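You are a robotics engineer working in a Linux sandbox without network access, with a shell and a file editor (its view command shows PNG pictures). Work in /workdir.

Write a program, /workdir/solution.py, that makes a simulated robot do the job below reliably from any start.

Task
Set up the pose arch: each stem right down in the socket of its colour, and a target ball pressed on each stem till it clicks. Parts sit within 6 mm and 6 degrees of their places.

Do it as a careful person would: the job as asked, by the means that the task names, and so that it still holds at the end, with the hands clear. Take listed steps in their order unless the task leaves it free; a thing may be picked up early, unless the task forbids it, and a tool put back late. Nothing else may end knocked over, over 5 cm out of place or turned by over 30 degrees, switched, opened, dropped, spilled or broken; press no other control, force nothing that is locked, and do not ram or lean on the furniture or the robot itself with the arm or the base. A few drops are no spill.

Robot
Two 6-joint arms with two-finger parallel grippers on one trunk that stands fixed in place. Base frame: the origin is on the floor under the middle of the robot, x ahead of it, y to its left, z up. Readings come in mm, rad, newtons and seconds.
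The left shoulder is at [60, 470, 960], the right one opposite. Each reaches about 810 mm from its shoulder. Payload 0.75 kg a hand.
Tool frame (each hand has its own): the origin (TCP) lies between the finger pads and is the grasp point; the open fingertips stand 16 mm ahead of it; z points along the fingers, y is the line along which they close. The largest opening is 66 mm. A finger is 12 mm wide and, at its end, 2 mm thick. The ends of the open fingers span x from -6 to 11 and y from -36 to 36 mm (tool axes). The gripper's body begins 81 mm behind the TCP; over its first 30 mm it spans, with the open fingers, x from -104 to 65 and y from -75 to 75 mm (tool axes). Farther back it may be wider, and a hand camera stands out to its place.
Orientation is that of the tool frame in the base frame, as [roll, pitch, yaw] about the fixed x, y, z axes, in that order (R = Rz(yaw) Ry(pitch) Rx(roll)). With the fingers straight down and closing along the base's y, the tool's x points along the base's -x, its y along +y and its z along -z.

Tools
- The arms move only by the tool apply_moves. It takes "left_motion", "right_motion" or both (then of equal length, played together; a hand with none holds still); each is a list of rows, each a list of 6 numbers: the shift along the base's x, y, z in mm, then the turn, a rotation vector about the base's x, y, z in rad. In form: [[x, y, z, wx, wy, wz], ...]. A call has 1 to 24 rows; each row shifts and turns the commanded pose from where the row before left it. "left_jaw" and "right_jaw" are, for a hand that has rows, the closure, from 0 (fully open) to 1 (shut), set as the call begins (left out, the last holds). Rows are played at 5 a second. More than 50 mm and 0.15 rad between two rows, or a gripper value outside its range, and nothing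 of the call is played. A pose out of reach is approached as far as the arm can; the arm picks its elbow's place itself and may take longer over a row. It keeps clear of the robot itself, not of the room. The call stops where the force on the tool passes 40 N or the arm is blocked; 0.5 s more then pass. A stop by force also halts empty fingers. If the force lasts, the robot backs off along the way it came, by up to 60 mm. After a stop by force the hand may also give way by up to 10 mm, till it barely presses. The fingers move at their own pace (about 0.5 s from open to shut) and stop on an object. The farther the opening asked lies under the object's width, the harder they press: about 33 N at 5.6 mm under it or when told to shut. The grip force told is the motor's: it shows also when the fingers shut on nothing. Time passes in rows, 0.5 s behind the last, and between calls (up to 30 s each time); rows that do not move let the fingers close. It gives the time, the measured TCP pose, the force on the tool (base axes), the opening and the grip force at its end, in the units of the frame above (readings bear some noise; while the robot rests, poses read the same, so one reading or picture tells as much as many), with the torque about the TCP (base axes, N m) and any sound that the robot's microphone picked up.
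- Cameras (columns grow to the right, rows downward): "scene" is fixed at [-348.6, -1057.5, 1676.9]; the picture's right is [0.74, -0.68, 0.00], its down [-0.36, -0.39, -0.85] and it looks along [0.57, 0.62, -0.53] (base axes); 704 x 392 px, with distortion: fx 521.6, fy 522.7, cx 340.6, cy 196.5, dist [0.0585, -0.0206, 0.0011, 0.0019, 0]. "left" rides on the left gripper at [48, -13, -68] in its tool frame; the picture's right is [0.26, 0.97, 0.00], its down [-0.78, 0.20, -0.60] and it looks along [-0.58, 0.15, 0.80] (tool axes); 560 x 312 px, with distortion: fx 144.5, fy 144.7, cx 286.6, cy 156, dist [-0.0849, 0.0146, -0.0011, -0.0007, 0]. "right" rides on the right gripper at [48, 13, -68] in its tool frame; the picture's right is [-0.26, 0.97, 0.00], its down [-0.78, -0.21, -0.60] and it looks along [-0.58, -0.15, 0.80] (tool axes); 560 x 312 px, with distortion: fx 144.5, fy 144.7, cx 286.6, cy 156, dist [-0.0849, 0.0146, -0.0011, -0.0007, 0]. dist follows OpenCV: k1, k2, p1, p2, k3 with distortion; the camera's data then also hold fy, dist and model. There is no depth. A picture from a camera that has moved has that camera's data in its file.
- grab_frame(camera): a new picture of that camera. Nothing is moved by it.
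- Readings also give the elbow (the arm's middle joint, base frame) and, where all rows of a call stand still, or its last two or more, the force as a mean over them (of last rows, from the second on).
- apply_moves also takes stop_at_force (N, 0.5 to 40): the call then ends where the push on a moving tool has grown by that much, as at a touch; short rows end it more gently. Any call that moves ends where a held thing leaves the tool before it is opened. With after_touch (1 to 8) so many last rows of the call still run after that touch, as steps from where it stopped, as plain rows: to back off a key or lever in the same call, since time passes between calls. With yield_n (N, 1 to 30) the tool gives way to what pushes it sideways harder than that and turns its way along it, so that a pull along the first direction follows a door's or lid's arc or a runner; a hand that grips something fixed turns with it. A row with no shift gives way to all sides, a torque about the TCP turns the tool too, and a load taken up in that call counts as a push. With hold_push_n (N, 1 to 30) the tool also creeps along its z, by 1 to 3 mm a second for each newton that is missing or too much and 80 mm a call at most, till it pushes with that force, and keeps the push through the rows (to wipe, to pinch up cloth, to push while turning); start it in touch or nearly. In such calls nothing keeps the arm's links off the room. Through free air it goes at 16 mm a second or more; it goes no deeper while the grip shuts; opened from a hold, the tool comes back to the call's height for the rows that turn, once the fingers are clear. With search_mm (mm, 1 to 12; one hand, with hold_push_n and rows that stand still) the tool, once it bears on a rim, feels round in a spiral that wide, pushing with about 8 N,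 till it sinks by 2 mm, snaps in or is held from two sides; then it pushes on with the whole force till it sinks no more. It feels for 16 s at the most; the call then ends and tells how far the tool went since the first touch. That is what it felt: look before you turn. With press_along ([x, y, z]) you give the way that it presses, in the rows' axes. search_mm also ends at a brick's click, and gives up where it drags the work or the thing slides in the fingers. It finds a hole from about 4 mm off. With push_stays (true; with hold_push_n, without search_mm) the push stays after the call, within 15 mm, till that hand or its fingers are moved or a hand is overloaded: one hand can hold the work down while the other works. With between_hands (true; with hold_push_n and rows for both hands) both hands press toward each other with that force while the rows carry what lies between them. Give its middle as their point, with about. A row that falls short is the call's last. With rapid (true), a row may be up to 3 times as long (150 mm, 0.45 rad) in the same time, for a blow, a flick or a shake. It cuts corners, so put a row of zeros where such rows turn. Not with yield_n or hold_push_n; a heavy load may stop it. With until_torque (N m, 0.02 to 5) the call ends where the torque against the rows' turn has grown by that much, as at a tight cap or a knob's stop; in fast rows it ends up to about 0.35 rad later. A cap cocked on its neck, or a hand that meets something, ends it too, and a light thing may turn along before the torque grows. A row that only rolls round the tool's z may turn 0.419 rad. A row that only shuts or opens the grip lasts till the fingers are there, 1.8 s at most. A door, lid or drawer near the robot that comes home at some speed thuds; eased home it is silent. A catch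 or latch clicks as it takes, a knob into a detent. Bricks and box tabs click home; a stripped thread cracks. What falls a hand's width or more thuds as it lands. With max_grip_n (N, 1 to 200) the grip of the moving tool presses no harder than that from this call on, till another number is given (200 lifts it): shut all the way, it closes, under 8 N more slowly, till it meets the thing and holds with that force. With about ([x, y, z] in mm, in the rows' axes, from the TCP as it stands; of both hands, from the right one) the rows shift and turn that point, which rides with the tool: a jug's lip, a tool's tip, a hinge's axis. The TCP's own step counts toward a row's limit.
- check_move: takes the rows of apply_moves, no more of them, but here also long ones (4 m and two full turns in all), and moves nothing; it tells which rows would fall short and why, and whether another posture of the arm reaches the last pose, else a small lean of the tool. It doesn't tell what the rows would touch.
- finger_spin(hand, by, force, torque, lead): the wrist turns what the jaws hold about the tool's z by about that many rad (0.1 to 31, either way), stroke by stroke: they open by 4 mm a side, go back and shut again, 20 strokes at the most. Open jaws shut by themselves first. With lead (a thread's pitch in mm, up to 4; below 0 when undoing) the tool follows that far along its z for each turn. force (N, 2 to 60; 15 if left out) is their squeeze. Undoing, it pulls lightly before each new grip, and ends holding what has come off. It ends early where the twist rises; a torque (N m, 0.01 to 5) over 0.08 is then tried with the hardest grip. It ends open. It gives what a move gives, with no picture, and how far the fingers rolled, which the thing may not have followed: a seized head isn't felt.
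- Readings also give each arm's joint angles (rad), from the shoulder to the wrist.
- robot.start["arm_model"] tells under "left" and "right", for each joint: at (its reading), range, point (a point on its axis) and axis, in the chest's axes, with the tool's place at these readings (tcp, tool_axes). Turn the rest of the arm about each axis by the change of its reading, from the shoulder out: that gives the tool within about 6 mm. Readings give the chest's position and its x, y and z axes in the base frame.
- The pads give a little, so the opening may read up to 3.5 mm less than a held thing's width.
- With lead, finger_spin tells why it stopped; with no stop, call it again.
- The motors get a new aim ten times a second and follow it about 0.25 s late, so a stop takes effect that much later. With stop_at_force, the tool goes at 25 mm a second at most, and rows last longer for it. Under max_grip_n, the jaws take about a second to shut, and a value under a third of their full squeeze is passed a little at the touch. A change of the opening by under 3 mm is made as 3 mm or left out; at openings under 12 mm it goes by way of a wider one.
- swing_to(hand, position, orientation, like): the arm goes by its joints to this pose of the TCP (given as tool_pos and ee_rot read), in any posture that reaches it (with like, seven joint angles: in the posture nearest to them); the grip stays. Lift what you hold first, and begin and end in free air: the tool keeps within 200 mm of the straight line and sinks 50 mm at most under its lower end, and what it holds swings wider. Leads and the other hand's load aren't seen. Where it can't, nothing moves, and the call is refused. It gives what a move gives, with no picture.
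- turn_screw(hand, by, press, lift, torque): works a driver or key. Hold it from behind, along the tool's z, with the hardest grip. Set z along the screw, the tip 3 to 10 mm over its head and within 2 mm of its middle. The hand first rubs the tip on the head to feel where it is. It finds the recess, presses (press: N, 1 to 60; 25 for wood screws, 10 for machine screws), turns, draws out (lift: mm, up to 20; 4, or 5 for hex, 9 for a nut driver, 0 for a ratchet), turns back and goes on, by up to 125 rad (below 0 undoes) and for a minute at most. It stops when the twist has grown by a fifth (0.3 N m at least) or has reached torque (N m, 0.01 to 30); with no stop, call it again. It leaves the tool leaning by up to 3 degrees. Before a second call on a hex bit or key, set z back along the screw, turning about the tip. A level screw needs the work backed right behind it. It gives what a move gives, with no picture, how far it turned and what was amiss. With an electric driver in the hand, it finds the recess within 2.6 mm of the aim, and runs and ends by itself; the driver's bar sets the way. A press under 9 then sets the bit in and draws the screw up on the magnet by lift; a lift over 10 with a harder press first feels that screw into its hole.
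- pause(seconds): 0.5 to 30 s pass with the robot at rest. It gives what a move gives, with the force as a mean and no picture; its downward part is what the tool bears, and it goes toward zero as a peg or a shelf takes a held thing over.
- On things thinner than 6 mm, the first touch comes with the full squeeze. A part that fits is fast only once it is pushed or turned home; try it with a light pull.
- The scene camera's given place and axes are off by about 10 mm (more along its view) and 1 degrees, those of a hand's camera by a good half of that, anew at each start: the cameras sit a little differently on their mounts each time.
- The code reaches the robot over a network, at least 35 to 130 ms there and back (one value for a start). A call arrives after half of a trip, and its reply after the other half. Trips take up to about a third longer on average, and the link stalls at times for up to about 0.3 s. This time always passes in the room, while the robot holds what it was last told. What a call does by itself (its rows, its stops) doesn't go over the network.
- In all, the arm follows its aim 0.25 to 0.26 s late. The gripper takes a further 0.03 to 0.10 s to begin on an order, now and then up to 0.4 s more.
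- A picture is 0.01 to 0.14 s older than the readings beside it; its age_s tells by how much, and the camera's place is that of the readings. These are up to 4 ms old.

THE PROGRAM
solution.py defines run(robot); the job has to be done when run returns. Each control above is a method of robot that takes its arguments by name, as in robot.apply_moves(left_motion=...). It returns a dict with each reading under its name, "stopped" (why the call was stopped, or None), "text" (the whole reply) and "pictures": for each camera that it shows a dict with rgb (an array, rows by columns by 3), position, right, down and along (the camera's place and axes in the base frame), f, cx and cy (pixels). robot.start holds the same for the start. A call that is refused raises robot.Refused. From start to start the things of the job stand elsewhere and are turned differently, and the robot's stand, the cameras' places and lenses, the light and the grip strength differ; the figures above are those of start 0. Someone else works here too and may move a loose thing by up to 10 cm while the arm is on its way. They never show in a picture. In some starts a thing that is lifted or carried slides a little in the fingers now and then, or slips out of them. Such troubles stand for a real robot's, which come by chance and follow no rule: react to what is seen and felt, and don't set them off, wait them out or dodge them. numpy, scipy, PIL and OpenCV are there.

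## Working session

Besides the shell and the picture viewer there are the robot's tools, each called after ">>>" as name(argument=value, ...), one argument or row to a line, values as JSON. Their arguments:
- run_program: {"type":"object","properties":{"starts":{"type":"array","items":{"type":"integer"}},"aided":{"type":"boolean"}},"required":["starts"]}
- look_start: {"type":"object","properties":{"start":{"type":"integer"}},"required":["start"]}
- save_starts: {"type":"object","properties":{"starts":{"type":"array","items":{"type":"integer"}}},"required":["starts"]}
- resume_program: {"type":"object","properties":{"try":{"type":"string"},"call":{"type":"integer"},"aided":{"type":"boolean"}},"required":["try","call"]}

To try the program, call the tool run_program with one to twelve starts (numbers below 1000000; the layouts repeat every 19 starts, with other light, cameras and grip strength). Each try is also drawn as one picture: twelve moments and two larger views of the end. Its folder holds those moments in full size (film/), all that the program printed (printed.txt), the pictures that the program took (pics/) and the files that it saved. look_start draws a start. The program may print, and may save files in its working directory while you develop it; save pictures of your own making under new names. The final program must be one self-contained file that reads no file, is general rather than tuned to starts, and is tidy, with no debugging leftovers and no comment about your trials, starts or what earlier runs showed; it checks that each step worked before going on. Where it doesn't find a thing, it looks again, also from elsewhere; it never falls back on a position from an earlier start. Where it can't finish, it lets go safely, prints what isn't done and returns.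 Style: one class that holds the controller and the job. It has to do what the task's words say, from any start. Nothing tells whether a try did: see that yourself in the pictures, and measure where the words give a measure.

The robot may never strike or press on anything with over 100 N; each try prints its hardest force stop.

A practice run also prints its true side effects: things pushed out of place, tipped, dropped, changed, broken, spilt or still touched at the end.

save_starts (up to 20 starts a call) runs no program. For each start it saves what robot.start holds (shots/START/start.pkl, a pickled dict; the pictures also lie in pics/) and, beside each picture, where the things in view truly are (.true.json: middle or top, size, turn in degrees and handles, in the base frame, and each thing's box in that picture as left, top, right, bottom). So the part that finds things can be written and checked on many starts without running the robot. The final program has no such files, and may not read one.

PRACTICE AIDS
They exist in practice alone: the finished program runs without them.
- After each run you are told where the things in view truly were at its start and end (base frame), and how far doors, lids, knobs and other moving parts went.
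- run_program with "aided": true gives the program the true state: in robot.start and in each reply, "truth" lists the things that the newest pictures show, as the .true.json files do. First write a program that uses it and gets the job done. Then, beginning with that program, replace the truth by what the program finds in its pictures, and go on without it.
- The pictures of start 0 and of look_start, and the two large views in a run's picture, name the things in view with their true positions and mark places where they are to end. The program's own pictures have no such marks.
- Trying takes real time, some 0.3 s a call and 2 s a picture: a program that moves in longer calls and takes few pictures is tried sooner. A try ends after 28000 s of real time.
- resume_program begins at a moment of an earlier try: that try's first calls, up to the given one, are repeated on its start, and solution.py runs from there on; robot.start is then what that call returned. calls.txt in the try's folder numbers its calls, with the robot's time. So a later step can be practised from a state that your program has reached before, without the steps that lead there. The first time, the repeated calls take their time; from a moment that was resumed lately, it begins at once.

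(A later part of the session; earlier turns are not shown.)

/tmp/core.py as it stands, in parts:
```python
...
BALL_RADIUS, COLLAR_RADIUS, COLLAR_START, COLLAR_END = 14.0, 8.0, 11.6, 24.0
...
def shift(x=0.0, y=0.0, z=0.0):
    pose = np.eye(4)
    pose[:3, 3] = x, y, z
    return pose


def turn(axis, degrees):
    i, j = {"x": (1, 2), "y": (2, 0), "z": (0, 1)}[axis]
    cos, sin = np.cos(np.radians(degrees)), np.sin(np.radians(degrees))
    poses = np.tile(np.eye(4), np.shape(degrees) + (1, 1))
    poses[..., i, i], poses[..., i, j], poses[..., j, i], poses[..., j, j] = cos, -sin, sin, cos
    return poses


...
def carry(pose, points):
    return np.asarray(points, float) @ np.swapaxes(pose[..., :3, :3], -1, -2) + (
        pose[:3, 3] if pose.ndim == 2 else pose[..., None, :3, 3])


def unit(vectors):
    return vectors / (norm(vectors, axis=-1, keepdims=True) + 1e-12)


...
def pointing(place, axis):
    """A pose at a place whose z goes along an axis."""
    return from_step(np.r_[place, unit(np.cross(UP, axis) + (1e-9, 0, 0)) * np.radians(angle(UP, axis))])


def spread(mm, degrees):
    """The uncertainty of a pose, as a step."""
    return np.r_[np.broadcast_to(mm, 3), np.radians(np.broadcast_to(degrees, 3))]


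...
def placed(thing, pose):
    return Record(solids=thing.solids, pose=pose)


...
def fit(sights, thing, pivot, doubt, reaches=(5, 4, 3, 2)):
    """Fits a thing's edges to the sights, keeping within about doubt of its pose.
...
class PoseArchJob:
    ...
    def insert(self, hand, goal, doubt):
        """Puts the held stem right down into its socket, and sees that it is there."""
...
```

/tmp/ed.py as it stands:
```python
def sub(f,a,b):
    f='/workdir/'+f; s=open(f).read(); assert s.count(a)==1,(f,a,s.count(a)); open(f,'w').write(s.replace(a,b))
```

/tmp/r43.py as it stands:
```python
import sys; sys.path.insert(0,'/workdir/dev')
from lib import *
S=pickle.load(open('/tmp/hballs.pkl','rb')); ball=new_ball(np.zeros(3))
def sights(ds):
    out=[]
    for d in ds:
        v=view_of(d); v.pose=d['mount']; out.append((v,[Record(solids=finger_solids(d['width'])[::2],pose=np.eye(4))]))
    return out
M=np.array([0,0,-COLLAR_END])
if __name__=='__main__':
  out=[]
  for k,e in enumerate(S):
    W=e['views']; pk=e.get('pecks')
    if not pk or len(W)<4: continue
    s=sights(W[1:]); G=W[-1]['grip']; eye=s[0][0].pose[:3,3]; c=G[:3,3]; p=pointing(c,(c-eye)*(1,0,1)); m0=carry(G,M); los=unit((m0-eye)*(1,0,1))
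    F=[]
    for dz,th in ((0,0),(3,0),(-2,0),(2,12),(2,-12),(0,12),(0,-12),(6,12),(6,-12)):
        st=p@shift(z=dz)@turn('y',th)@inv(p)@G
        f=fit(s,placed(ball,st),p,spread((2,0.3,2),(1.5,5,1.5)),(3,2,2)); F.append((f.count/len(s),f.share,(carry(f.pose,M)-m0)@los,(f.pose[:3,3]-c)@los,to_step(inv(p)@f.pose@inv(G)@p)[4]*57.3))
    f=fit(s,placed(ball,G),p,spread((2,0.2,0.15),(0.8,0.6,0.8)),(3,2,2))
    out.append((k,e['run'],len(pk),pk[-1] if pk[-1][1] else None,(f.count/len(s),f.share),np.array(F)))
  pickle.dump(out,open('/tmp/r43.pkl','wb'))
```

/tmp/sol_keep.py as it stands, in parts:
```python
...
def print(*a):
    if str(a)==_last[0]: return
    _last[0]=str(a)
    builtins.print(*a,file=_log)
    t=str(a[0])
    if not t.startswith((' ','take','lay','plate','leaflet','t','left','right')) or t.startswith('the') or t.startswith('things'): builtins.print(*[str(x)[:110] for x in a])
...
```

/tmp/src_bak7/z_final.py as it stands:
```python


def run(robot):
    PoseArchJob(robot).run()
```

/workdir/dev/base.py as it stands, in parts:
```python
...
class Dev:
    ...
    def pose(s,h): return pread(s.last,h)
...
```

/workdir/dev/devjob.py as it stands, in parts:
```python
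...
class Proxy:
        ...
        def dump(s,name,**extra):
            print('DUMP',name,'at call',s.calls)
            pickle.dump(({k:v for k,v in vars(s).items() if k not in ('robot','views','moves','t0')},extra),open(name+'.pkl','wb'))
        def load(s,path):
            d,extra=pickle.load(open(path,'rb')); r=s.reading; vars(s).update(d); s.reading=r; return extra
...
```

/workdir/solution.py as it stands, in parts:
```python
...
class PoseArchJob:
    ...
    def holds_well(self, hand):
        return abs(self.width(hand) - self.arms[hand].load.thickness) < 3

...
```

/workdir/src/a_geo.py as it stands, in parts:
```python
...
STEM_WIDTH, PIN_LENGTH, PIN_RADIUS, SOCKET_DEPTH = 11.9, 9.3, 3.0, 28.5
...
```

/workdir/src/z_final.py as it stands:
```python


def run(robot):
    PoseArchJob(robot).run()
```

```bash
cd /workdir; cat > /tmp/r45.py <<'E'
import sys; sys.path.insert(0,'/tmp')
from r43 import *
def best(s,grip,starts,doubt):
    fits=[]
    for slide,degrees,skew in starts:
        centre=grip[:3,3]+slide; pivot=pointing(centre,(centre-s[0][0].pose[:3,3])*(1,0,1))
        start=pivot@turn('y',degrees)@turn('z',skew)@inv(pivot)@shift(*slide)@grip
        f=fit(s,placed(ball,start),pivot,doubt,(4,3,2)); fits.append((f.count/len(s),f.share,f.pose,degrees,skew,norm(slide)))
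    return fits
out=[]
part=int(sys.argv[1])
for k,e in list(enumerate(S))[part::2]:
    W=e['views']; pk=e.get('pecks')
    if not pk or len(W)<4: continue
    G=W[1]['grip']; s=sights(W[1:-1]); tool=W[0]['pose']@inv(W[0]['mount']); eye=s[0][0].pose[:3,3]; los=unit((G[:3,3]-eye)*(1,0,1))
    A=best(s,G,product(np.outer((0,-1.5,1.5),(0.86,0,0.5)),[0],(0,-6,6)),spread((2,0.2,0.15),(0.8,0.6,0.8)))
    a=max(A,key=lambda f:f[0]*(1-0.01*abs(f[4])))
    B=best(s,a[2],product(np.outer((0,3,7),los),(0,12,-12,25,-25),[0]),spread((2,0.3,2),(1.5,5,1.5)))
    out.append((k,len(pk),pk[-1],W[-1]['grip'],eye,a,B))
pickle.dump(out,open('/tmp/r45_%d.pkl'%part,'wb'))
E
export OMP_NUM_THREADS=1 OPENBLAS_NUM_THREADS=1; time (python3 /tmp/r45.py 0 & sleep 3; python3 /tmp/r45.py 1; wait)
cat > /tmp/r46.py <<'E'
import sys; sys.path.insert(0,'/workdir/dev')
from lib import *
O=sorted(sum((pickle.load(open('/tmp/r45_%d.pkl'%p,'rb')) for p in (0,1)),[]),key=lambda o:o[0]); M=np.array([0,0,-COLLAR_END])
def table(pen):
    X=[]
    for k,n,pk,GL,eye,a,B in O:
        m=carry(GL,M); sg=eye-m; sg=unit(sg-GL[:3,2]*(sg@GL[:3,2])); off=lambda P:-(carry(P,M)-m)@sg
        b=max(B,key=lambda f:f[0]*(1-pen*norm(carry(f[2],M)-carry(a[2],M))))
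        X.append((k,n,pk[2] if pk[1] else np.nan,off(a[2]),off(b[2])-off(a[2]),b[0]/a[0],a[1],b[1]))
    return np.array(X)
if __name__=='__main__':
  for pen in (0.005,0.015,0.03):
    X=table(pen); ok=~np.isnan(X[:,2]); t=X[:,2]+0.5; t=t+0.6*np.sign(t)*(X[:,1]>2)
    for name,w in (('0',0*X[:,5]),('.3',0.3+0*X[:,5]),('.5',0.5+0*X[:,5]),('ramp',np.clip((X[:,5]-1)/0.4,0,0.9)),('ramp2',np.clip((X[:,5]-1)/0.3+0.2,0.2,0.9)),('ramp3',np.clip((X[:,5]-1)/0.6+0.25,0.2,0.9))):
        r=(t-X[:,3]-w*X[:,4])[ok]; print(pen,name,'mean %.2f sd %.2f'%(r.mean(),r.std()),np.percentile(np.abs(r-r.mean()),[50,90,97,100]),(np.abs(r-r.mean())>2).sum())
  X=table(0.015); print(X[(X[:,1]>9)|(np.abs(X[:,4])>4)])
E
python3 /tmp/r46.py
```

```text
0.005 0 mean 0.36 sd 1.29 [0.73 2.25 2.94 4.17] 31
0.005 .3 mean 0.04 sd 1.15 [0.74 1.82 2.43 4.46] 14
0.005 .5 mean -0.17 sd 1.20 [0.78 1.89 2.54 4.98] 18
0.005 ramp mean -0.06 sd 1.22 [0.71 1.9  2.83 4.81] 18
0.005 ramp2 mean -0.33 sd 1.38 [0.81 2.11 3.29 5.65] 23
0.005 ramp3 mean -0.19 sd 1.22 [0.74 1.93 2.96 5.08] 17
0.015 0 mean 0.36 sd 1.29 [0.73 2.25 2.94 4.17] 31
0.015 .3 mean 0.07 sd 1.17 [0.79 1.82 2.47 4.43] 14
0.015 .5 mean -0.13 sd 1.21 [0.73 1.86 2.73 4.93] 17
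0.015 ramp mean -0.02 sd 1.21 [0.73 1.92 2.8  4.77] 18
0.015 ramp2 mean -0.27 sd 1.38 [0.81 2.05 3.35 5.59] 24
0.015 ramp3 mean -0.14 sd 1.23 [0.72 1.94 3.   5.03] 17
0.03 0 mean 0.36 sd 1.29 [0.73 2.25 2.94 4.17] 31
0.03 .3 mean 0.11 sd 1.17 [0.75 1.83 2.47 4.38] 18
0.03 .5 mean -0.05 sd 1.18 [0.72 1.79 2.67 4.85] 18
0.03 ramp mean 0.06 sd 1.20 [0.71 1.93 2.71 4.69] 18
0.03 ramp2 mean -0.13 sd 1.28 [0.69 1.96 2.98 5.45] 19
0.03 ramp3 mean -0.04 sd 1.19 [0.68 1.86 2.85 4.94] 19
[[  1.     6.    -0.09   0.12   7.12   1.1    0.78   0.88]
 [ 27.    12.    -1.91  -0.13   0.89   1.02   0.82   0.82]
 [ 53.    24.      nan   0.02  -1.74   1.05   0.8    0.74]
 [ 62.    11.     2.7    0.29   5.41   1.34   0.7    0.88]
 [ 63.    21.     2.22   0.39   4.08   1.41   0.55   0.78]
 [ 95.    24.      nan  -0.06   0.52   1.3    0.57   0.68]
 [100.    19.    -0.11  -0.06  -4.75   1.22   0.64   0.76]
 [101.    10.     2.3    0.06   4.78   1.45   0.55   0.74]
 [111.     5.     1.75   0.16   4.21   1.21   0.69   0.89]
 [123.    20.     1.91   0.19   6.38   1.24   0.75   0.91]
 [126.     3.     1.97   0.36   4.38   1.15   0.72   0.85]
 [148.     5.     1.68   0.3    4.22   1.29   0.55   0.75]
 [181.    24.     2.53  -0.4   -1.54   1.19   0.65   0.76]
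 [185.     1.    -0.43   0.08   5.17   1.21   0.69   0.84]
 [188.     6.     1.65  -0.12   4.06   1.19   0.66   0.81]
 [213.    24.      nan  -0.29  -1.2    1.24   0.69   0.67]
 [218.     1.    -0.07   0.23   4.22   1.21   0.67   0.84]
 [228.     2.     0.64   0.16   4.73   1.11   0.74   0.81]
 [232.    16.     1.43   0.14   2.77   1.01   0.66   0.74]
 [233.    11.     2.76   0.16   3.16   1.15   0.66   0.77]
 [234.     2.     0.51   0.09   5.1    1.22   0.52   0.78]]
real	1m25.623s
user	2m35.736s
sys	0m1.291s
```

```bash
cd /workdir; ls src; wc -l src/*.py; cat mk.sh final.sh; cat /tmp/ed.py
```

```text
a_geo.py
b2_ball.py
b_vis.py
c_arm.py
d_parts.py
e_find.py
e_plan.py
e_work.py
z_dev.py
z_fault.py
z_final.py
z_t1.py
z_t2.py
z_t3.py
z_t4.py
z_t5.py
z_t6.py
z_t7.py
z_t8.py
z_t9.py
   266 src/a_geo.py
   118 src/b2_ball.py
   257 src/b_vis.py
   450 src/c_arm.py
    75 src/d_parts.py
   174 src/e_find.py
   125 src/e_plan.py
   287 src/e_work.py
    20 src/z_dev.py
    48 src/z_fault.py
     4 src/z_final.py
    15 src/z_t1.py
    37 src/z_t2.py
    15 src/z_t3.py
    21 src/z_t4.py
    25 src/z_t5.py
    32 src/z_t6.py
    22 src/z_t7.py
    22 src/z_t8.py
    19 src/z_t9.py
  2032 total
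#!/bin/bash
cd /workdir/src; cat a_geo.py b_vis.py $(ls b2_*.py 2>/dev/null) d_parts.py c_arm.py $(ls e_*.py 2>/dev/null) $1 > /workdir/solution.py; python -c "import ast;ast.parse(open('/workdir/solution.py').read())"
#!/bin/bash
cd /workdir; ./mk.sh z_final.py; grep -v "# DBG" solution.py > /tmp/s.py; mv /tmp/s.py solution.py; python -c "import ast;ast.parse(open('/workdir/solution.py').read())"; grep -n "S6\|self.calls\|open(\|pickle" solution.py; wc -l solution.py; awk 'length>125' solution.py | wc -l
def sub(f,a,b):
    f='/workdir/'+f; s=open(f).read(); assert s.count(a)==1,(f,a,s.count(a)); open(f,'w').write(s.replace(a,b))
```

```bash
cd /workdir; cat src/e_work.py
```

```text
    # --- handling parts

    def check_grip(self, views):
        """Sees how the load lies between the pads, in pictures that its hand has taken."""
        hand = views[0].hand
        arm = self.arms[hand]
        if not self.holds_well(hand):
            raise Setback("the %s has slipped between the pads" % arm.load.name)
        fingers = [Record(solids=finger_solids(self.width(hand))[::2], pose=np.eye(4))]
        sights = [(Record(**{**vars(view), "pose": self.mount(hand)}), fingers) for view in views]
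        found = (held_stem(sights, arm.load, arm.grip) if arm.load.colour else
                 held_ball(sights, arm.load, arm.grip, -self.tool(hand)[2, :3]))
        print("  grip %.2f" % found.share, to_step(shift(-PAD_X, 0, -8) @ found.pose @ inv(arm.grip) @ shift(PAD_X, 0, 8)) * S6, "SLID" * int(norm(to_step(inv(arm.grip) @ found.pose) * (1, 1, 1, 30, 30, 0)) > 3))  # DBG
        if found.share > 0.35:
            arm.grip = found.pose

    def take(self, part, hand, grip, stops):
        """Picks a part up, after a last look at it."""
        print("take", part.name, hand, to_step(grip) * S6, stops[0], self.calls)  # DBG
        self.jaws(hand, part.opening)
        self.travel(hand, stops[1])
        views, planned = [self.look(hand)], self.links(hand, stops[0]).tool
        if part.state != "racked":
            views += self.look_from_sides(hand, self.tool(hand))
        pose = self.locate(views, part)
        if pose is None:
            self.lose(part)
        else:
            part.pose = self.rested(part, pose)
        if self.notice_balls(views[0]) or pose is None:
            raise Setback("things near the %s aren't where they were" % part.name)
        tool = nearest_spin(part, pose, planned @ grip) @ inv(grip)
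        sunk = part.pose[2, 3] - pose[2, 3]  # A part that is seen below the table shows the arm's own error.
        change = to_step(inv(planned) @ shift(z=sunk) @ tool)
        print("  change", change * S6, round(sunk, 1))  # DBG
        if norm(change[:3]) > 7 or norm(change[3:]) > 0.15 or sunk > 10:
            raise Setback("the %s lies otherwise than planned for" % part.name)
        self.move(hand, tool @ shift(z=5 - self.BACK))
        for short in (14, 3):
            self.move(hand, tool @ shift(z=-short))
        if not self.bears(hand):
            self.move(hand, tool, within=1.2)
        grip = inv(self.tool(hand)) @ tool @ grip
        self.jaws(hand, 0)
        print("  width", self.width(hand), self.reading[hand + "_grip_force"])  # DBG
        if abs(self.width(hand) - part.thickness) > 2:
            self.jaws(hand, part.opening)
            self.move(hand, tool @ shift(z=-self.BACK))
            self.lose(part)
            raise Setback("the grip on the %s failed" % part.name)
        up, arm = way_out(part), self.arms[hand]
        arm.load, arm.grip, part.state = part, centred(part, grip), "held"
        self.move(hand, shift(*up * self.RAISE) @ tool)
        self.check_grip([self.look(hand)])

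    def release(self, hand, state):
        """Takes the push off, lets the load go and draws the hand back."""
        self.jaws(hand, 0)
        arm, tool = self.arms[hand], self.tool(hand)
        part, arm.load = arm.load, None
        part.pose, part.state = tool @ arm.grip, state
        self.jaws(hand, part.opening)
        self.move(hand, tool @ shift(z=-self.BACK))

    def lay_down(self, hand, goal):
        """Lays the load on the table, where a hand can best take it again to fit it."""
        arm = self.arms[hand]
        part, stops = arm.load, self.plan_laying(hand, goal)
        pose = self.links(hand, stops[0]).tool @ arm.grip
        print("lay", part.name, hand, to_step(inv(self.arch.pose) @ pose @ inv(part.lying)) * S6, self.calls)  # DBG
        self.travel(hand, stops[3])
        view = self.look(hand)
        if self.holds_well(hand):
            self.check_grip([view])
        if self.notice_balls(view) or angle(self.carried(hand)[:3, 2], pose[:3, 2]) > 8:
            raise Setback("the %s can't be laid down as planned" % part.name)
        self.bring(hand, shift(z=12) @ pose)
        self.bring(hand, pose, within=1.2, mm=3)
        self.release(hand, "loose" if part.colour else "glimpsed")

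    def take_aim(self, hand, goal):
        """Measures the load and what it goes onto, from several sides. Gives the load's pose when it is home."""
        arm, views = self.arms[hand], [self.look(hand)]

        def seat():
            found = match(self.sights(views, goal.holder), goal.holder, goal.mouth, goal.doubt)
            print("  aim", found.met.sum(), found.seen.sum(), to_step(inv(goal.mouth) @ found.pose @ inv(goal.holder.pose) @ goal.mouth) * S6)  # DBG
            if found.share < 0.3 and len(views) > 1:
                raise Setback("the %s place isn't plain to see" % goal.colour)
            return nearest_spin(arm.load, found.pose @ inv(goal.holder.pose) @ goal.pose, self.carried(hand))

        views += self.look_from_sides(hand, seat() @ shift(z=goal.depth + 22) @ inv(arm.grip))
        self.check_grip(views[1:] or views)
        above = seat() @ shift(z=goal.depth + 9)
        self.bring(hand, above @ shift(z=10))
        self.bring(hand, above)
        views.append(self.look(hand))
        return seat()

    def push(self, hand, seat, goal):
        """Feeds the load along the seat's axis till it is stuck: gently at first, with force once it has entered.

        Gives its place in the seat's frame after each step.
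        """
        places, snaps = [(inv(seat) @ self.carried(hand))[:3, 3]], self.snaps
        step, force = 2.5, 0
        for _ in range(24):
            try:
                path = self.line(hand, seat @ shift(z=places[-1][2] - step) @ inv(self.arms[hand].grip), 2)
                self.follow(hand, path, -force * seat[:3, 2])
            except Setback as setback:
                print(setback)
                return places + [(inv(seat) @ self.carried(hand))[:3, 3]]
            places.append((inv(seat) @ self.carried(hand))[:3, 3])
            print("   push", step, force, places[-1], (seat[:3, 2] @ self.reading[hand + "_contact_force"]).round(1))  # DBG
            entered, stuck = places[-1][2] < goal.entered, places[-2][2] - places[-1][2] < 0.9
            longest = 4.5 if places[-1][2] < goal.depth + 2 else 6.5  # above the rim, only friction holds it back
            astray = places[-1][2] < goal.too_deep or not self.holds_well(hand)
            if self.snaps > snaps or astray or stuck and (force >= goal.force if entered else step >= longest):
                break
            step, force = (np.clip(places[-1][2], 3, 10), force + 4 * stuck) if entered else (step + 2 if stuck else 2.5, 0)
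        return places

    def back_out(self, hand, above, goal):
        """Gives up on a load that isn't held as it seems to be, so that it can be taken anew."""
        part = self.arms[hand].load
        if not self.holds_well(hand):  # The fingers may have shut on what the load was to go onto.
            self.release(hand, "lost")
            self.lose(part)
            raise Setback("the %s has jumped out of the grip" % part.name)
        self.jaws(hand, 0)
        self.bring(hand, above, mm=5)
        self.lay_down(hand, goal)

    def feel_in(self, hand, seat, goal, doubt, home):
        """Touches down wherever the hole is likeliest till the load slips in, and tells if it then went home."""
        spots = lattice(np.arange(-9, 9.1, 0.25), np.arange(-9, 9.1, 0.25), 0)[:, :, 0]
        # A camera tells least along its line of sight.
        eye = carry(inv(seat) @ self.tool(hand), self.mount(hand)[:3, 3]) - (0, 0, (inv(seat) @ goal.mouth)[2, 3])
        sight = unit(eye * (1, 1, 0))
        along, across = spots @ sight, spots @ np.cross(sight, UP)
        chance = sum(share / (long * wide) * np.exp(-0.5 * (((along + 0.5) / long) ** 2 + (across / wide) ** 2) / doubt ** 2)
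                     for share, long, wide in ((0.8, 1.3, 0.5), (0.2, 2.5, 1.0)))
        hover, drift = goal.depth + 5, np.zeros(3)
        for touch in range(12):
            spot = spots.reshape(-1, 3)[np.argmax(gaussian_filter(chance, 3))]
            aim = seat @ shift(*spot - drift)
            self.bring(hand, aim @ shift(z=hover), within=1.0)
            places = self.push(hand, aim, goal)
            height = places[-1][2]
            landed = spot - drift + next(place for place in places if place[2] < max(height, goal.depth - 1.5) + 0.5) * (1, 1, 0)
            print("  PECK", goal.colour, hand, "ball" if goal.force > 20 else "stem", touch, "in" if home(height) else "miss", "spot %.2f %.2f at %.2f %.2f z %.2f" % (*[p @ w for p in (spot, landed) for w in (sight, np.cross(sight, UP))], height), "slope %.2f" % (eye[2] / (eye @ sight)), self.calls)  # DBG
            if home(height):
                return True
            if not (goal.entered < height < goal.depth + 8 and self.holds_well(hand)):
                self.back_out(hand, aim @ shift(*places[-1][:2], max(height, goal.depth) + 20), goal)
                return False
            hover, drift = max(height, goal.depth - 1) + 3.5, drift + np.clip(landed - spot, -2, 2) / (1.5 + touch)
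            self.bring(hand, aim @ shift(*places[-1][:2], hover), mm=5)
            if not self.arms[hand].synced:
                break
            chance *= 1 - 0.85 / (1 + np.exp((norm(spots - landed, axis=2) - goal.play) / 0.2))
            if touch == 0:  # An error along the line of sight shows in the height of the rim, too.
                chance *= 0.1 + np.exp(-0.5 * (height - goal.depth - along * eye[2] / (eye @ sight)) ** 2)
        self.bring(hand, seat @ shift(z=goal.depth + 20))
        return False

    def insert(self, hand, goal, doubt):
        """Puts the held stem right down into its socket, and sees that it is there."""
        stem, seat = self.arms[hand].load, self.take_aim(hand, goal)
        if self.feel_in(hand, seat, goal, doubt, lambda height: goal.too_deep < height < goal.depth / 2):
            self.release(hand, "loose")
            found = match(self.sights([self.look(hand)], stem), placed(stem, seat), seat, spread((0.5, 0.5, 6), 1))
            print("  seated", found.met, found.seen, to_step(inv(seat) @ found.pose) * S6)  # DBG
            self.settle(stem, nearest_spin(stem, goal.pose, seat) @ inv(seat) @ found.pose)
            if found.share < 0.4:
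                self.lose(stem)

    def press(self, hand, goal, doubt):
        """Presses the held ball onto its stem till it clicks, and sees that it stays there."""
        ball, seat, snaps = self.arms[hand].load, self.take_aim(hand, goal), self.snaps
        if self.feel_in(hand, seat, goal, doubt, lambda height: self.snaps > snaps):
            self.release(hand, "fitted")
            self.lose(ball)
            crowned = new_stem(goal.colour, crowned=True)
            crowned.pose, crowned.state = goal.holder.pose, "seated"
            found = match(self.sights([self.look(hand)], goal.holder), crowned, goal.mouth, goal.doubt)
            print("  crowned", found.met, found.seen, to_step(inv(goal.mouth) @ found.pose @ inv(goal.holder.pose) @ goal.mouth) * S6)  # DBG
            if found.met[1:].sum() >= 0.3 * found.seen[1:].sum():
                self.stems[goal.colour] = crowned

    # --- the order of work

    def fetch(self, goal, parts):
        """Takes one of these parts, if possible one that can be fitted at once. Tells if a hand could get at any."""
        parts = sorted(parts, key=lambda part: norm(part.pose[:3, 3] - goal.pose[:3, 3]) + 2000 * self.whim())
        for planner, part in product((self.plan_fitting, self.plan_relay), parts):
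            plan = planner(part, goal)
            if plan is not None:
                self.take(part, *plan)
                return True
        for part in parts:
            print("no hand can take the", part.name, "as it seems to lie")
            part.state = "glimpsed" if part.state == "loose" else part.state
        return False

    def loaded_hand(self):
        """The hand that holds a part, if any; a part that has slipped out is noted as lost."""
        for hand, arm in self.arms.items():
            if arm.load is not None:
                if self.width(hand) > 3:
                    return hand
                part, arm.load = arm.load, None
                part.pose = self.carried(hand)
                self.lose(part)
        return None

    def install(self, goal, find_parts, fit_load, done):
        """Fetches and fits one part, trying again after a setback. A part that won't go in is taken anew."""
        tries, self.setbacks = 2, 0
        for turns_left in range(22, 0, -1):
            try:
                hand = self.loaded_hand()
                if hand is None:
                    tries, parts = 0, [] if done() or turns_left < 5 else find_parts()
                    if done() or not self.fetch(goal, parts):
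                        return
                    continue
                part, grip = self.arms[hand].load, self.arms[hand].grip
                ready = part.name == goal.takes and self.holds_well(hand) and in_view(part, grip)
                stops = self.first_clear(self.fitting(hand, part, grip[None], goal), 0, 0)
                if ready and stops is not None and tries < 2 and turns_left > 3:
                    tries += 1
                    self.travel(hand, stops[3])
                    fit_load(hand, goal, 1.6 ** (tries - 1))
                else:
                    self.lay_down(hand, goal)
            except TROUBLES as setback:
                print(setback)
                self.setbacks += 1

    def seat_stem(self, colour):
        stem = self.stems[colour]

        def parts():
            if stem.state == "glimpsed":
                self.lose(stem)
            if stem.state == "lost":
                self.find_stem(stem)
            return [stem] * (stem.state != "lost")

        self.install(self.socket(colour), parts, self.insert, lambda: stem.state == "seated")

    def crown_stem(self, colour):
        def parts():
            self.find_balls()
            return [ball for ball in self.balls if ball.state == "loose"]

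        if self.stems[colour].state == "seated":
            self.install(self.pin(colour), parts, self.press, lambda: self.stems[colour].crowned)

    def undone(self):
        return (["the %s isn't in its socket" % stem.name for stem in self.stems.values() if stem.state != "seated"] +
                ["the %s has no ball" % stem.name for stem in self.stems.values() if not stem.crowned])

    def run(self):
        try:
            self.survey()
            self.report()  # DBG
            for _ in range(3):
                for colour in ("green", "yellow", "red", "purple", "blue") * 2:
                    self.seat_stem(colour)
                for colour in ("green", "blue", "yellow", "purple", "red"):
                    self.crown_stem(colour)
                for colour in HUES:
                    if self.stems[colour].state == "seated":
                        with suppress(*TROUBLES):
                            self.inspect(self.stems[colour])
                if not self.undone():
                    break
        except TROUBLES as setback:
            print(setback)
        for hand in SIDES:
            with suppress(Setback):
                self.go(hand, self.home(hand))
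        print("Not done: " + "; ".join(self.undone()) if self.undone() else "The pose arch is set up.")
```

```bash
cd /workdir; cat src/e_plan.py; cat src/b2_ball.py
```

```text
    # --- planning

    def whim(self):
        """A random share of a plan's merit, so that what has gone wrong again and again is tried another way."""
        return self.random.normal(0, 0.03 * np.clip(self.setbacks - 1, 0, 4))

    def options(self, hand, part, poses, grips, up, width):
        """The ways to hold a part at these poses, indexed by pose, grip, and spin and wrist.

        Each has four postures (at the part, drawn back, raised, raised and drawn back), a merit,
        and the height of the hand's lowest point over the table.
        """
        tools = poses[:, None, None] @ part.spins @ inv(grips)[:, None]
        raised, back = shift(*up * self.RAISE) @ tools, shift(z=-self.BACK)
        q = self.postures(hand, np.stack([tools, tools @ back, raised, raised @ back], -3)).swapaxes(-2, -3)
        merit = np.minimum(ease(q).min(-1), 0.3) - 0.05 * (q[..., 0, 4] < 0)
        points, needs = hand_points(width)
        outer = ConvexHull(points).vertices
        low = (tools[..., 2, :3] @ points[outer].T - needs[outer]).min(-1) + tools[..., 2, 3] - self.table
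        merit[~(np.ptp(q, axis=-2).max(-1) < 0.9) | (low < 0.5)[..., None]] = -1
        shape = (len(poses), len(grips), -1)
        return Record(hand=hand, part=part, width=width, q=q.reshape(shape + (4, 6)), merit=merit.reshape(shape),
                      low=np.repeat(low, 2, -1))

    def first_clear(self, options, pose, grip, margin=0):
        """The postures of the best of the options for one pose and grip that keep clear of everything."""
        q, merit = options.q[pose, grip], options.merit[pose, grip]
        rank = (merit - 0.01 * np.nan_to_num(np.abs(q[:, 0] - self.joints(options.hand)).sum(1))
                + 0.025 * np.minimum(options.low[pose, grip], 7))
        best = (-np.inf, None)
        for k in [k for k in np.argsort(-rank) if merit[k] > 0][:10]:
            if rank[k] < best[0]:
                break
            room = self.room(options.hand, q[k], options.width, skip=[options.part], table=False).min()
            if room > margin and rank[k] - 0.015 * max(14 - room, 0) > best[0]:
                best = rank[k] - 0.015 * max(14 - room, 0), q[k]
        return best[1]

    def fitting(self, hand, part, grips, goal):
        return self.options(hand, part, goal.pose[None], grips, goal.pose[:3, 2], part.opening)

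    def spots(self, part, goal):
        """Poses for laying a part on the free table, and how well it could be fitted from each."""
        poses = np.array([shift(x, y) @ turn("z", yaw) @ part.lying
                          for x in (-215, -175, -135) for y in range(-105, 141, 35) for yaw in range(0, 360, 30)])
        poses = self.arch.pose @ poses[carry(poses, part.hull)[..., 0].min(1) > 15 - TABLE_FRONT]
        points = carry(poses, part.hull).reshape(-1, 3)
        free = np.min([distances(carry(inv(thing.pose), points), body, 80)
                       for thing in self.obstacles([part]) for body in thing.solids], 0).reshape(len(poses), -1).min(1)
        poses, free = poses[free > 18], free[free > 18]
        onward = np.full(len(poses), -1.0)
        for hand in SIDES:
            good = part.grips[part.quality > 0]
            fitting = self.fitting(hand, part, good, goal)
            works = [k for k in range(len(good)) if self.first_clear(fitting, 0, k) is not None]
            if works:
                taking = self.options(hand, part, poses, good[works], UP, part.opening)
                onward = np.maximum(onward, np.minimum(taking.merit.max(2), fitting.merit.max(2)[:, works]).max(1))
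        return poses, np.minimum(onward, 0.005 * free)

    def plan_fitting(self, part, goal, pose=None):
        """A hand, a grip and the postures to take a part (were it at this pose) and fit it at once; or None."""
        grips, choices = part.grips[part.quality > 0], []
        for hand in SIDES:
            taking = (self.options(hand, part, part.pose[None], grips, way_out(part), part.opening) if pose is None else
                      self.options(hand, part, pose[None], grips, UP, part.opening))
            fitting = self.fitting(hand, part, grips, goal)
            merit = np.minimum(taking.merit[0].max(1), fitting.merit[0].max(1))
            choices += [(merit[k] + part.quality[k] + self.whim(), k, taking, fitting)
                        for k in np.flatnonzero(merit > 0.04)]
        for margin, (_, k, taking, fitting) in product((8, 0), sorted(choices, key=lambda choice: -choice[0])):
            stops = self.first_clear(taking, 0, k)
            if stops is not None and self.first_clear(fitting, 0, k, margin) is not None:
                return taking.hand, grips[k], stops
        return None

    def plan_laying(self, hand, goal):
        """The postures to lay the load on the table: if possible flat, and so that it can be fitted from there."""
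        part, grip = self.arms[hand].load, self.arms[hand].grip
        poses, onward = self.spots(part, goal)
        hanging = shift(z=self.table + 2 + max(FINGERTIP, carry(grip, part.hull)[:, 2].max())) @ DOWN @ grip
        hanging = np.array([shift(*pose[:2, 3]) @ turn("z", 30 * k) @ hanging for k, pose in enumerate(poses)])
        makeshift = None
        for resting in [shift(z=drop) @ poses for drop in (0.5, 2, 4, 8)] + [hanging]:
            laying = self.options(hand, part, resting, grip[None], UP, part.opening)
            merit = np.minimum(laying.merit.max((1, 2)), np.maximum(onward, 0.001))
            for k in np.argsort(-merit - 0.1 * onward)[:40]:
                stops = self.first_clear(laying, k, 0) if merit[k] > 0 else None
                if stops is not None and onward[k] > 0 and self.plan_fitting(part, goal, poses[k]):
                    return stops
                makeshift = stops if makeshift is None else makeshift
            if makeshift is not None:
                return makeshift
        raise Setback("there is no place to lay the %s down" % part.name)

    def plan_relay(self, part, goal):
        """A hand, a grip and the postures to take a part and lay it where it can be taken better; or None."""
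        poses, onward = self.spots(part, goal)
        best, choices = np.argsort(-onward)[:90], []
        for hand in SIDES:
            taking = self.options(hand, part, part.pose[None], part.grips, way_out(part), part.opening)
            for k in np.flatnonzero(taking.merit[0].max(1) > 0):
                laying = self.options(hand, part, poses[best], part.grips[k:k + 1], UP, part.opening)
                merit = min(taking.merit[0, k].max(), np.minimum(laying.merit.max((1, 2)), onward[best]).max())
                choices.append((max(merit, 0) + 0.5 * part.quality[k] - (merit <= 0) + self.whim(), k, taking))
        for _, k, taking in sorted(choices, key=lambda choice: -choice[0]):
            stops = self.first_clear(taking, 0, k)
            if stops is not None:
                return taking.hand, part.grips[k], stops
        return None

    def socket(self, colour):
        """The goal for a stem: its pose at home, what holds it there, and how it goes in (in mm and N)."""
        mouth = self.arch.pose @ socket_mouth(colour)
        return Record(colour=colour, takes=self.stems[colour].name, pose=mouth @ shift(z=-SOCKET_DEPTH),
                      holder=self.arch, mouth=mouth, doubt=spread(2.5, 0.8),
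                      depth=SOCKET_DEPTH, entered=SOCKET_DEPTH - 2, too_deep=-14, play=1.3, force=12)

    def pin(self, colour):
        """The same for the ball on this stem."""
        top = self.stems[colour].pose @ shift(z=STEM_LENGTH[colour])
        return Record(colour=colour, takes="ball", pose=top @ shift(z=COLLAR_END - PIN_LENGTH),
                      holder=self.stems[colour], mouth=top, doubt=spread((2.5, 2.5, 2), (1, 1, 2)),
                      depth=PIN_LENGTH, entered=5.5, too_deep=-3, play=1.0, force=24)


def limb(view, centres, radii, count=24):
    """Rings of points round the lines of sight to these centres, indexed by centre, radius and direction."""
    sight = unit(centres - view.pose[:3, 3])
    sideways = unit(np.cross(sight, view.pose[:3, 1]))
    around = np.arange(count)[:, None] * 2 * np.pi / count
    ways = np.cos(around) * sideways[:, None] + np.sin(around) * np.cross(sight, sideways)[:, None]
    return centres[:, None, None] + np.array(radii)[:, None, None] * ways[:, None]


def roundness(view, centres):
    """How much each centre looks like that of a ball: 1 for a pale disc of its size on a plain ground."""
    pixels = project(view, limb(view, centres, BALL_RADIUS * np.array([0.35, 0.75, 1.3])))
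    pale = sample(view.colours["pale"], pixels)
    return ((pale[:, :2].min(1) - pale[:, 2]) * in_frame(view, pixels[:, 2], 0)).mean(1)


def ball_candidates(view, table, blockers):
    """The places on the table where a picture shows something like a ball, each with its roundness."""
    places = lattice(range(200, 800, 3), range(-700, 600, 3), table + 17)[:, :, 0]
    pixels = project(view, places)
    likely = (in_frame(view, pixels) & (norm(places - view.pose[:3, 3], axis=2) < 420)
              & (sample(view.colours["pale"], pixels) > 0.6))
    merit = np.zeros(likely.shape)
    merit[likely] = roundness(view, places[likely])
    peaks = (merit == maximum_filter(merit, 11)) & (merit > 0.3)
    clear = ~hidden(view, places[peaks], blockers)
    return list(zip(places[peaks][clear], merit[peaks][clear]))


def locate_sphere(views, centre, doubt):
    """The centre, within about doubt (mm along the base's axes), that best lays a ball on the pale discs."""
    mean, width, random = centre, np.array(doubt, float), np.random.default_rng(0)
    for _ in range(9):
        centres = mean + width * random.normal(size=(150, 3))
        merit = -0.01 * (((centres - centre) / doubt) ** 2).sum(1)
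        for view in views:
            pixel = norm(centre - view.pose[:3, 3]) / view.focal[0]
            pixels = project(view, limb(view, centres, BALL_RADIUS + 1.3 * np.array([-pixel, pixel]), 48))
            pale = sample(view.colours["pale"], pixels)
            merit += ((pale[:, 0] - pale[:, 1]) * in_frame(view, pixels[:, 1], 0)).mean(1)
        best = centres[np.argsort(-merit)[:15]]
        mean, width = best[:8].mean(0), 0.3 * width + best.std(0)
    return mean


def collar_evidence(view, centre, ways):
    """How much a picture shows a collar that points each of these ways from a ball's centre.

    The shiny collar is striped along its axis, and the stripes end where it does.
    """
    eye = view.pose[:3, 3] - centre
    facing = unit(eye - (ways @ eye)[:, None] * ways)
    across, along = np.linspace(-10, 10, 21), np.arange(13, COLLAR_END + 4.1)
    section = (across[:, None] * np.cross(ways, facing)[:, None]
               + np.sqrt(np.maximum(COLLAR_RADIUS ** 2 - across ** 2, 0))[:, None] * facing[:, None])
    points = section[:, :, None] + along[:, None] * ways[:, None, None]
    pixels = project(view, centre + points)
    off_limb = norm(np.cross(unit(points - eye), eye), axis=-1) - BALL_RADIUS
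    in_front = (off_limb < -1.5) & (points @ eye > 0)
    free = ((off_limb > 1.5) | in_front) & in_frame(view, pixels) & (sample(view.unmasked, pixels) > 0.5)
    grey = np.sqrt(np.maximum(sample(cv2.GaussianBlur(view.grey, (0, 0), 0.6), pixels), 0.01))
    stripes = np.diff(grey, axis=1) * free[:, 1:] * free[:, :-1]
    side, beyond = (np.abs(stripes[..., part].sum(2)).sum(1) for part in (along < COLLAR_END, along > COLLAR_END + 1))
    steps = np.abs(grey[..., 2:] - grey[..., :-2]) * free[..., 2:] * free[..., :-2]
    end = steps[:, np.abs(across) < COLLAR_RADIUS][..., along[1:-1] == COLLAR_END].sum((1, 2))
    cost = (free * (4 + 20 * in_front * sample(view.colours["pale"], pixels))).mean((1, 2))
    return (side - beyond) * norm(np.cross(ways, unit(eye)), axis=1) + 2 * end - cost


def mask_out(view, things):
    """A map that is 1 where none of these things, which are close to the camera, is in the picture."""
    mask = np.ones(view.grey.shape, np.float32)
    for thing in things:
        for body in thing.solids:
            pixels = project(view, carry(thing.pose, body.corners))
            cv2.fillConvexPoly(mask, cv2.convexHull(np.clip(pixels, -2000, 2000).round().astype(np.int32)), 0)
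    return cv2.erode(mask, np.ones((5, 5)))


def likeliest(ways, evidence):
    """The mean of the ways round the best one."""
    near = angle(ways, ways[np.argmax(evidence)]) < 20
    return unit((near * np.exp(evidence - evidence.max())) @ ways)


def held_stem(sights, stem, grip):
    """The grip that pictures (with poses in the tool's frame) show for a stem that may have slid and turned."""
    pivot, held = pointing((PAD_X, 0, 9), grip[:3, 2] * (1, 0, 1)), placed(stem, grip)
    stayed, near, far = (method(sights, held, pivot, spread((0.2, 0.2, mm), (0.4, degrees, 0.5)))
                         for method, mm, degrees in ((fit, 2, 2), (match, 5, 4), (match, 8, 15)))

    def merit(found):  # Its long edges look much the same after a slide; the ends tell.
        ends = (found.points[:, 2] < 0.1) | (found.points[:, 2] > STEM_LENGTH[stem.colour] - PIN_LENGTH - 0.1)
        change = norm((found.pose - stayed.pose)[:3, 3])
        return (found.count + 3 * ends.sum()) / len(sights) - 3 * change - 4 * (found is not stayed)

    return max(stayed, near, far, key=merit)


def held_ball(sights, ball, grip, down):
    """The same for a ball. Its distance can't be seen well, so a slide is taken to have gone downward."""
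    def best(slides, turns, skews):
        fits = []
        for slide, degrees, skew in product(slides, turns, skews):
            centre = grip[:3, 3] + slide
            pivot = pointing(centre, (centre - sights[0][0].pose[:3, 3]) * (1, 0, 1))
            start = pivot @ turn("y", degrees) @ turn("z", skew) @ inv(pivot) @ shift(*slide) @ grip
            fits.append(fit(sights, placed(ball, start), pivot, spread((2, 0.2, 0.15), (0.8, 0.6, 0.8)), (4, 3, 2)))
            fits[-1].count *= 1 - 0.002 * abs(degrees) - 0.01 * abs(skew)
        return max(fits, key=lambda found: found.count)

    stayed = best(np.outer((0, -1.5, 1.5), (0.86, 0, 0.5)), [0], (0, -6, 6))
    if stayed.share > 0.7:
        return stayed
    slid = best(np.outer((0, 4, 7, 10), unit(down * (1, 0, 1))), (0, 12, -12, 25, -25, 40, -40), [0])
    return slid if slid.count > 1.5 * stayed.count + 5 * len(sights) else stayed
```

```bash
cd /workdir; cp -r src /tmp/src_bak8; cat > /tmp/e1.py <<'EOF'
import sys; sys.path.insert(0,'/tmp')
from ed import sub
sub('src/e_work.py',"""            entered, stuck = places[-1][2] < goal.entered, places[-2][2] - places[-1][2] < 0.9
            longest = 4.5 if places[-1][2] < goal.depth + 2 else 6.5  # above the rim, only friction holds it back
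            astray = places[-1][2] < goal.too_deep or not self.holds_well(hand)
            if self.snaps > snaps or astray or stuck and (force >= goal.force if entered else step >= longest):
                break
            step, force = (np.clip(places[-1][2], 3, 10), force + 4 * stuck) if entered else (step + 2 if stuck else 2.5, 0)
""","""            height = places[-1][2]
            entered, stuck = height < goal.entered, places[-2][2] - height < 0.9
            if self.snaps > snaps or height < goal.too_deep or not self.holds_well(hand):
                break
            if entered:
                if stuck and (force >= goal.force or height > goal.nearly_home):
                    break
                step, force = np.clip(height, 3, 10), force + 4 * stuck
            else:
                if stuck and step >= (4.5 if height < goal.depth + 2 else 6.5):  # Higher up, friction may hold it back.
                    break
                step, force = step + 2 if stuck else 2.5, 0
""")
sub('src/e_work.py',"lambda height: goal.too_deep < height < goal.depth / 2","lambda height: goal.too_deep < height < goal.nearly_home")
sub('src/e_plan.py',"depth=SOCKET_DEPTH, entered=SOCKET_DEPTH - 2, too_deep=-14, play=1.3, force=12)","depth=SOCKET_DEPTH, entered=SOCKET_DEPTH - 2, nearly_home=12, too_deep=-14, play=1.3, force=12)")
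sub('src/e_plan.py',"depth=PIN_LENGTH, entered=5.5, too_deep=-3, play=1.0, force=24)","depth=PIN_LENGTH, entered=5.5, nearly_home=5.5, too_deep=-3, play=1.0, force=24)")
EOF
python /tmp/e1.py; grep -n "SOCKET_DEPTH\b" src/a_geo.py src/d_parts.py | head -3; ./final.sh; awk 'length>120 {print NR": "length}' solution.py
```

```text
src/a_geo.py:46:STEM_WIDTH, PIN_LENGTH, PIN_RADIUS, SOCKET_DEPTH = 11.9, 9.3, 3.0, 28.5
1742 solution.py
9
231: 122
422: 122
460: 124
477: 128
498: 123
714: 130
730: 121
740: 127
956: 123
1023: 126
1072: 122
1101: 122
1132: 125
1136: 124
1137: 125
1151: 134
1196: 126
1271: 133
1273: 132
1315: 123
1598: 125
1607: 129
```

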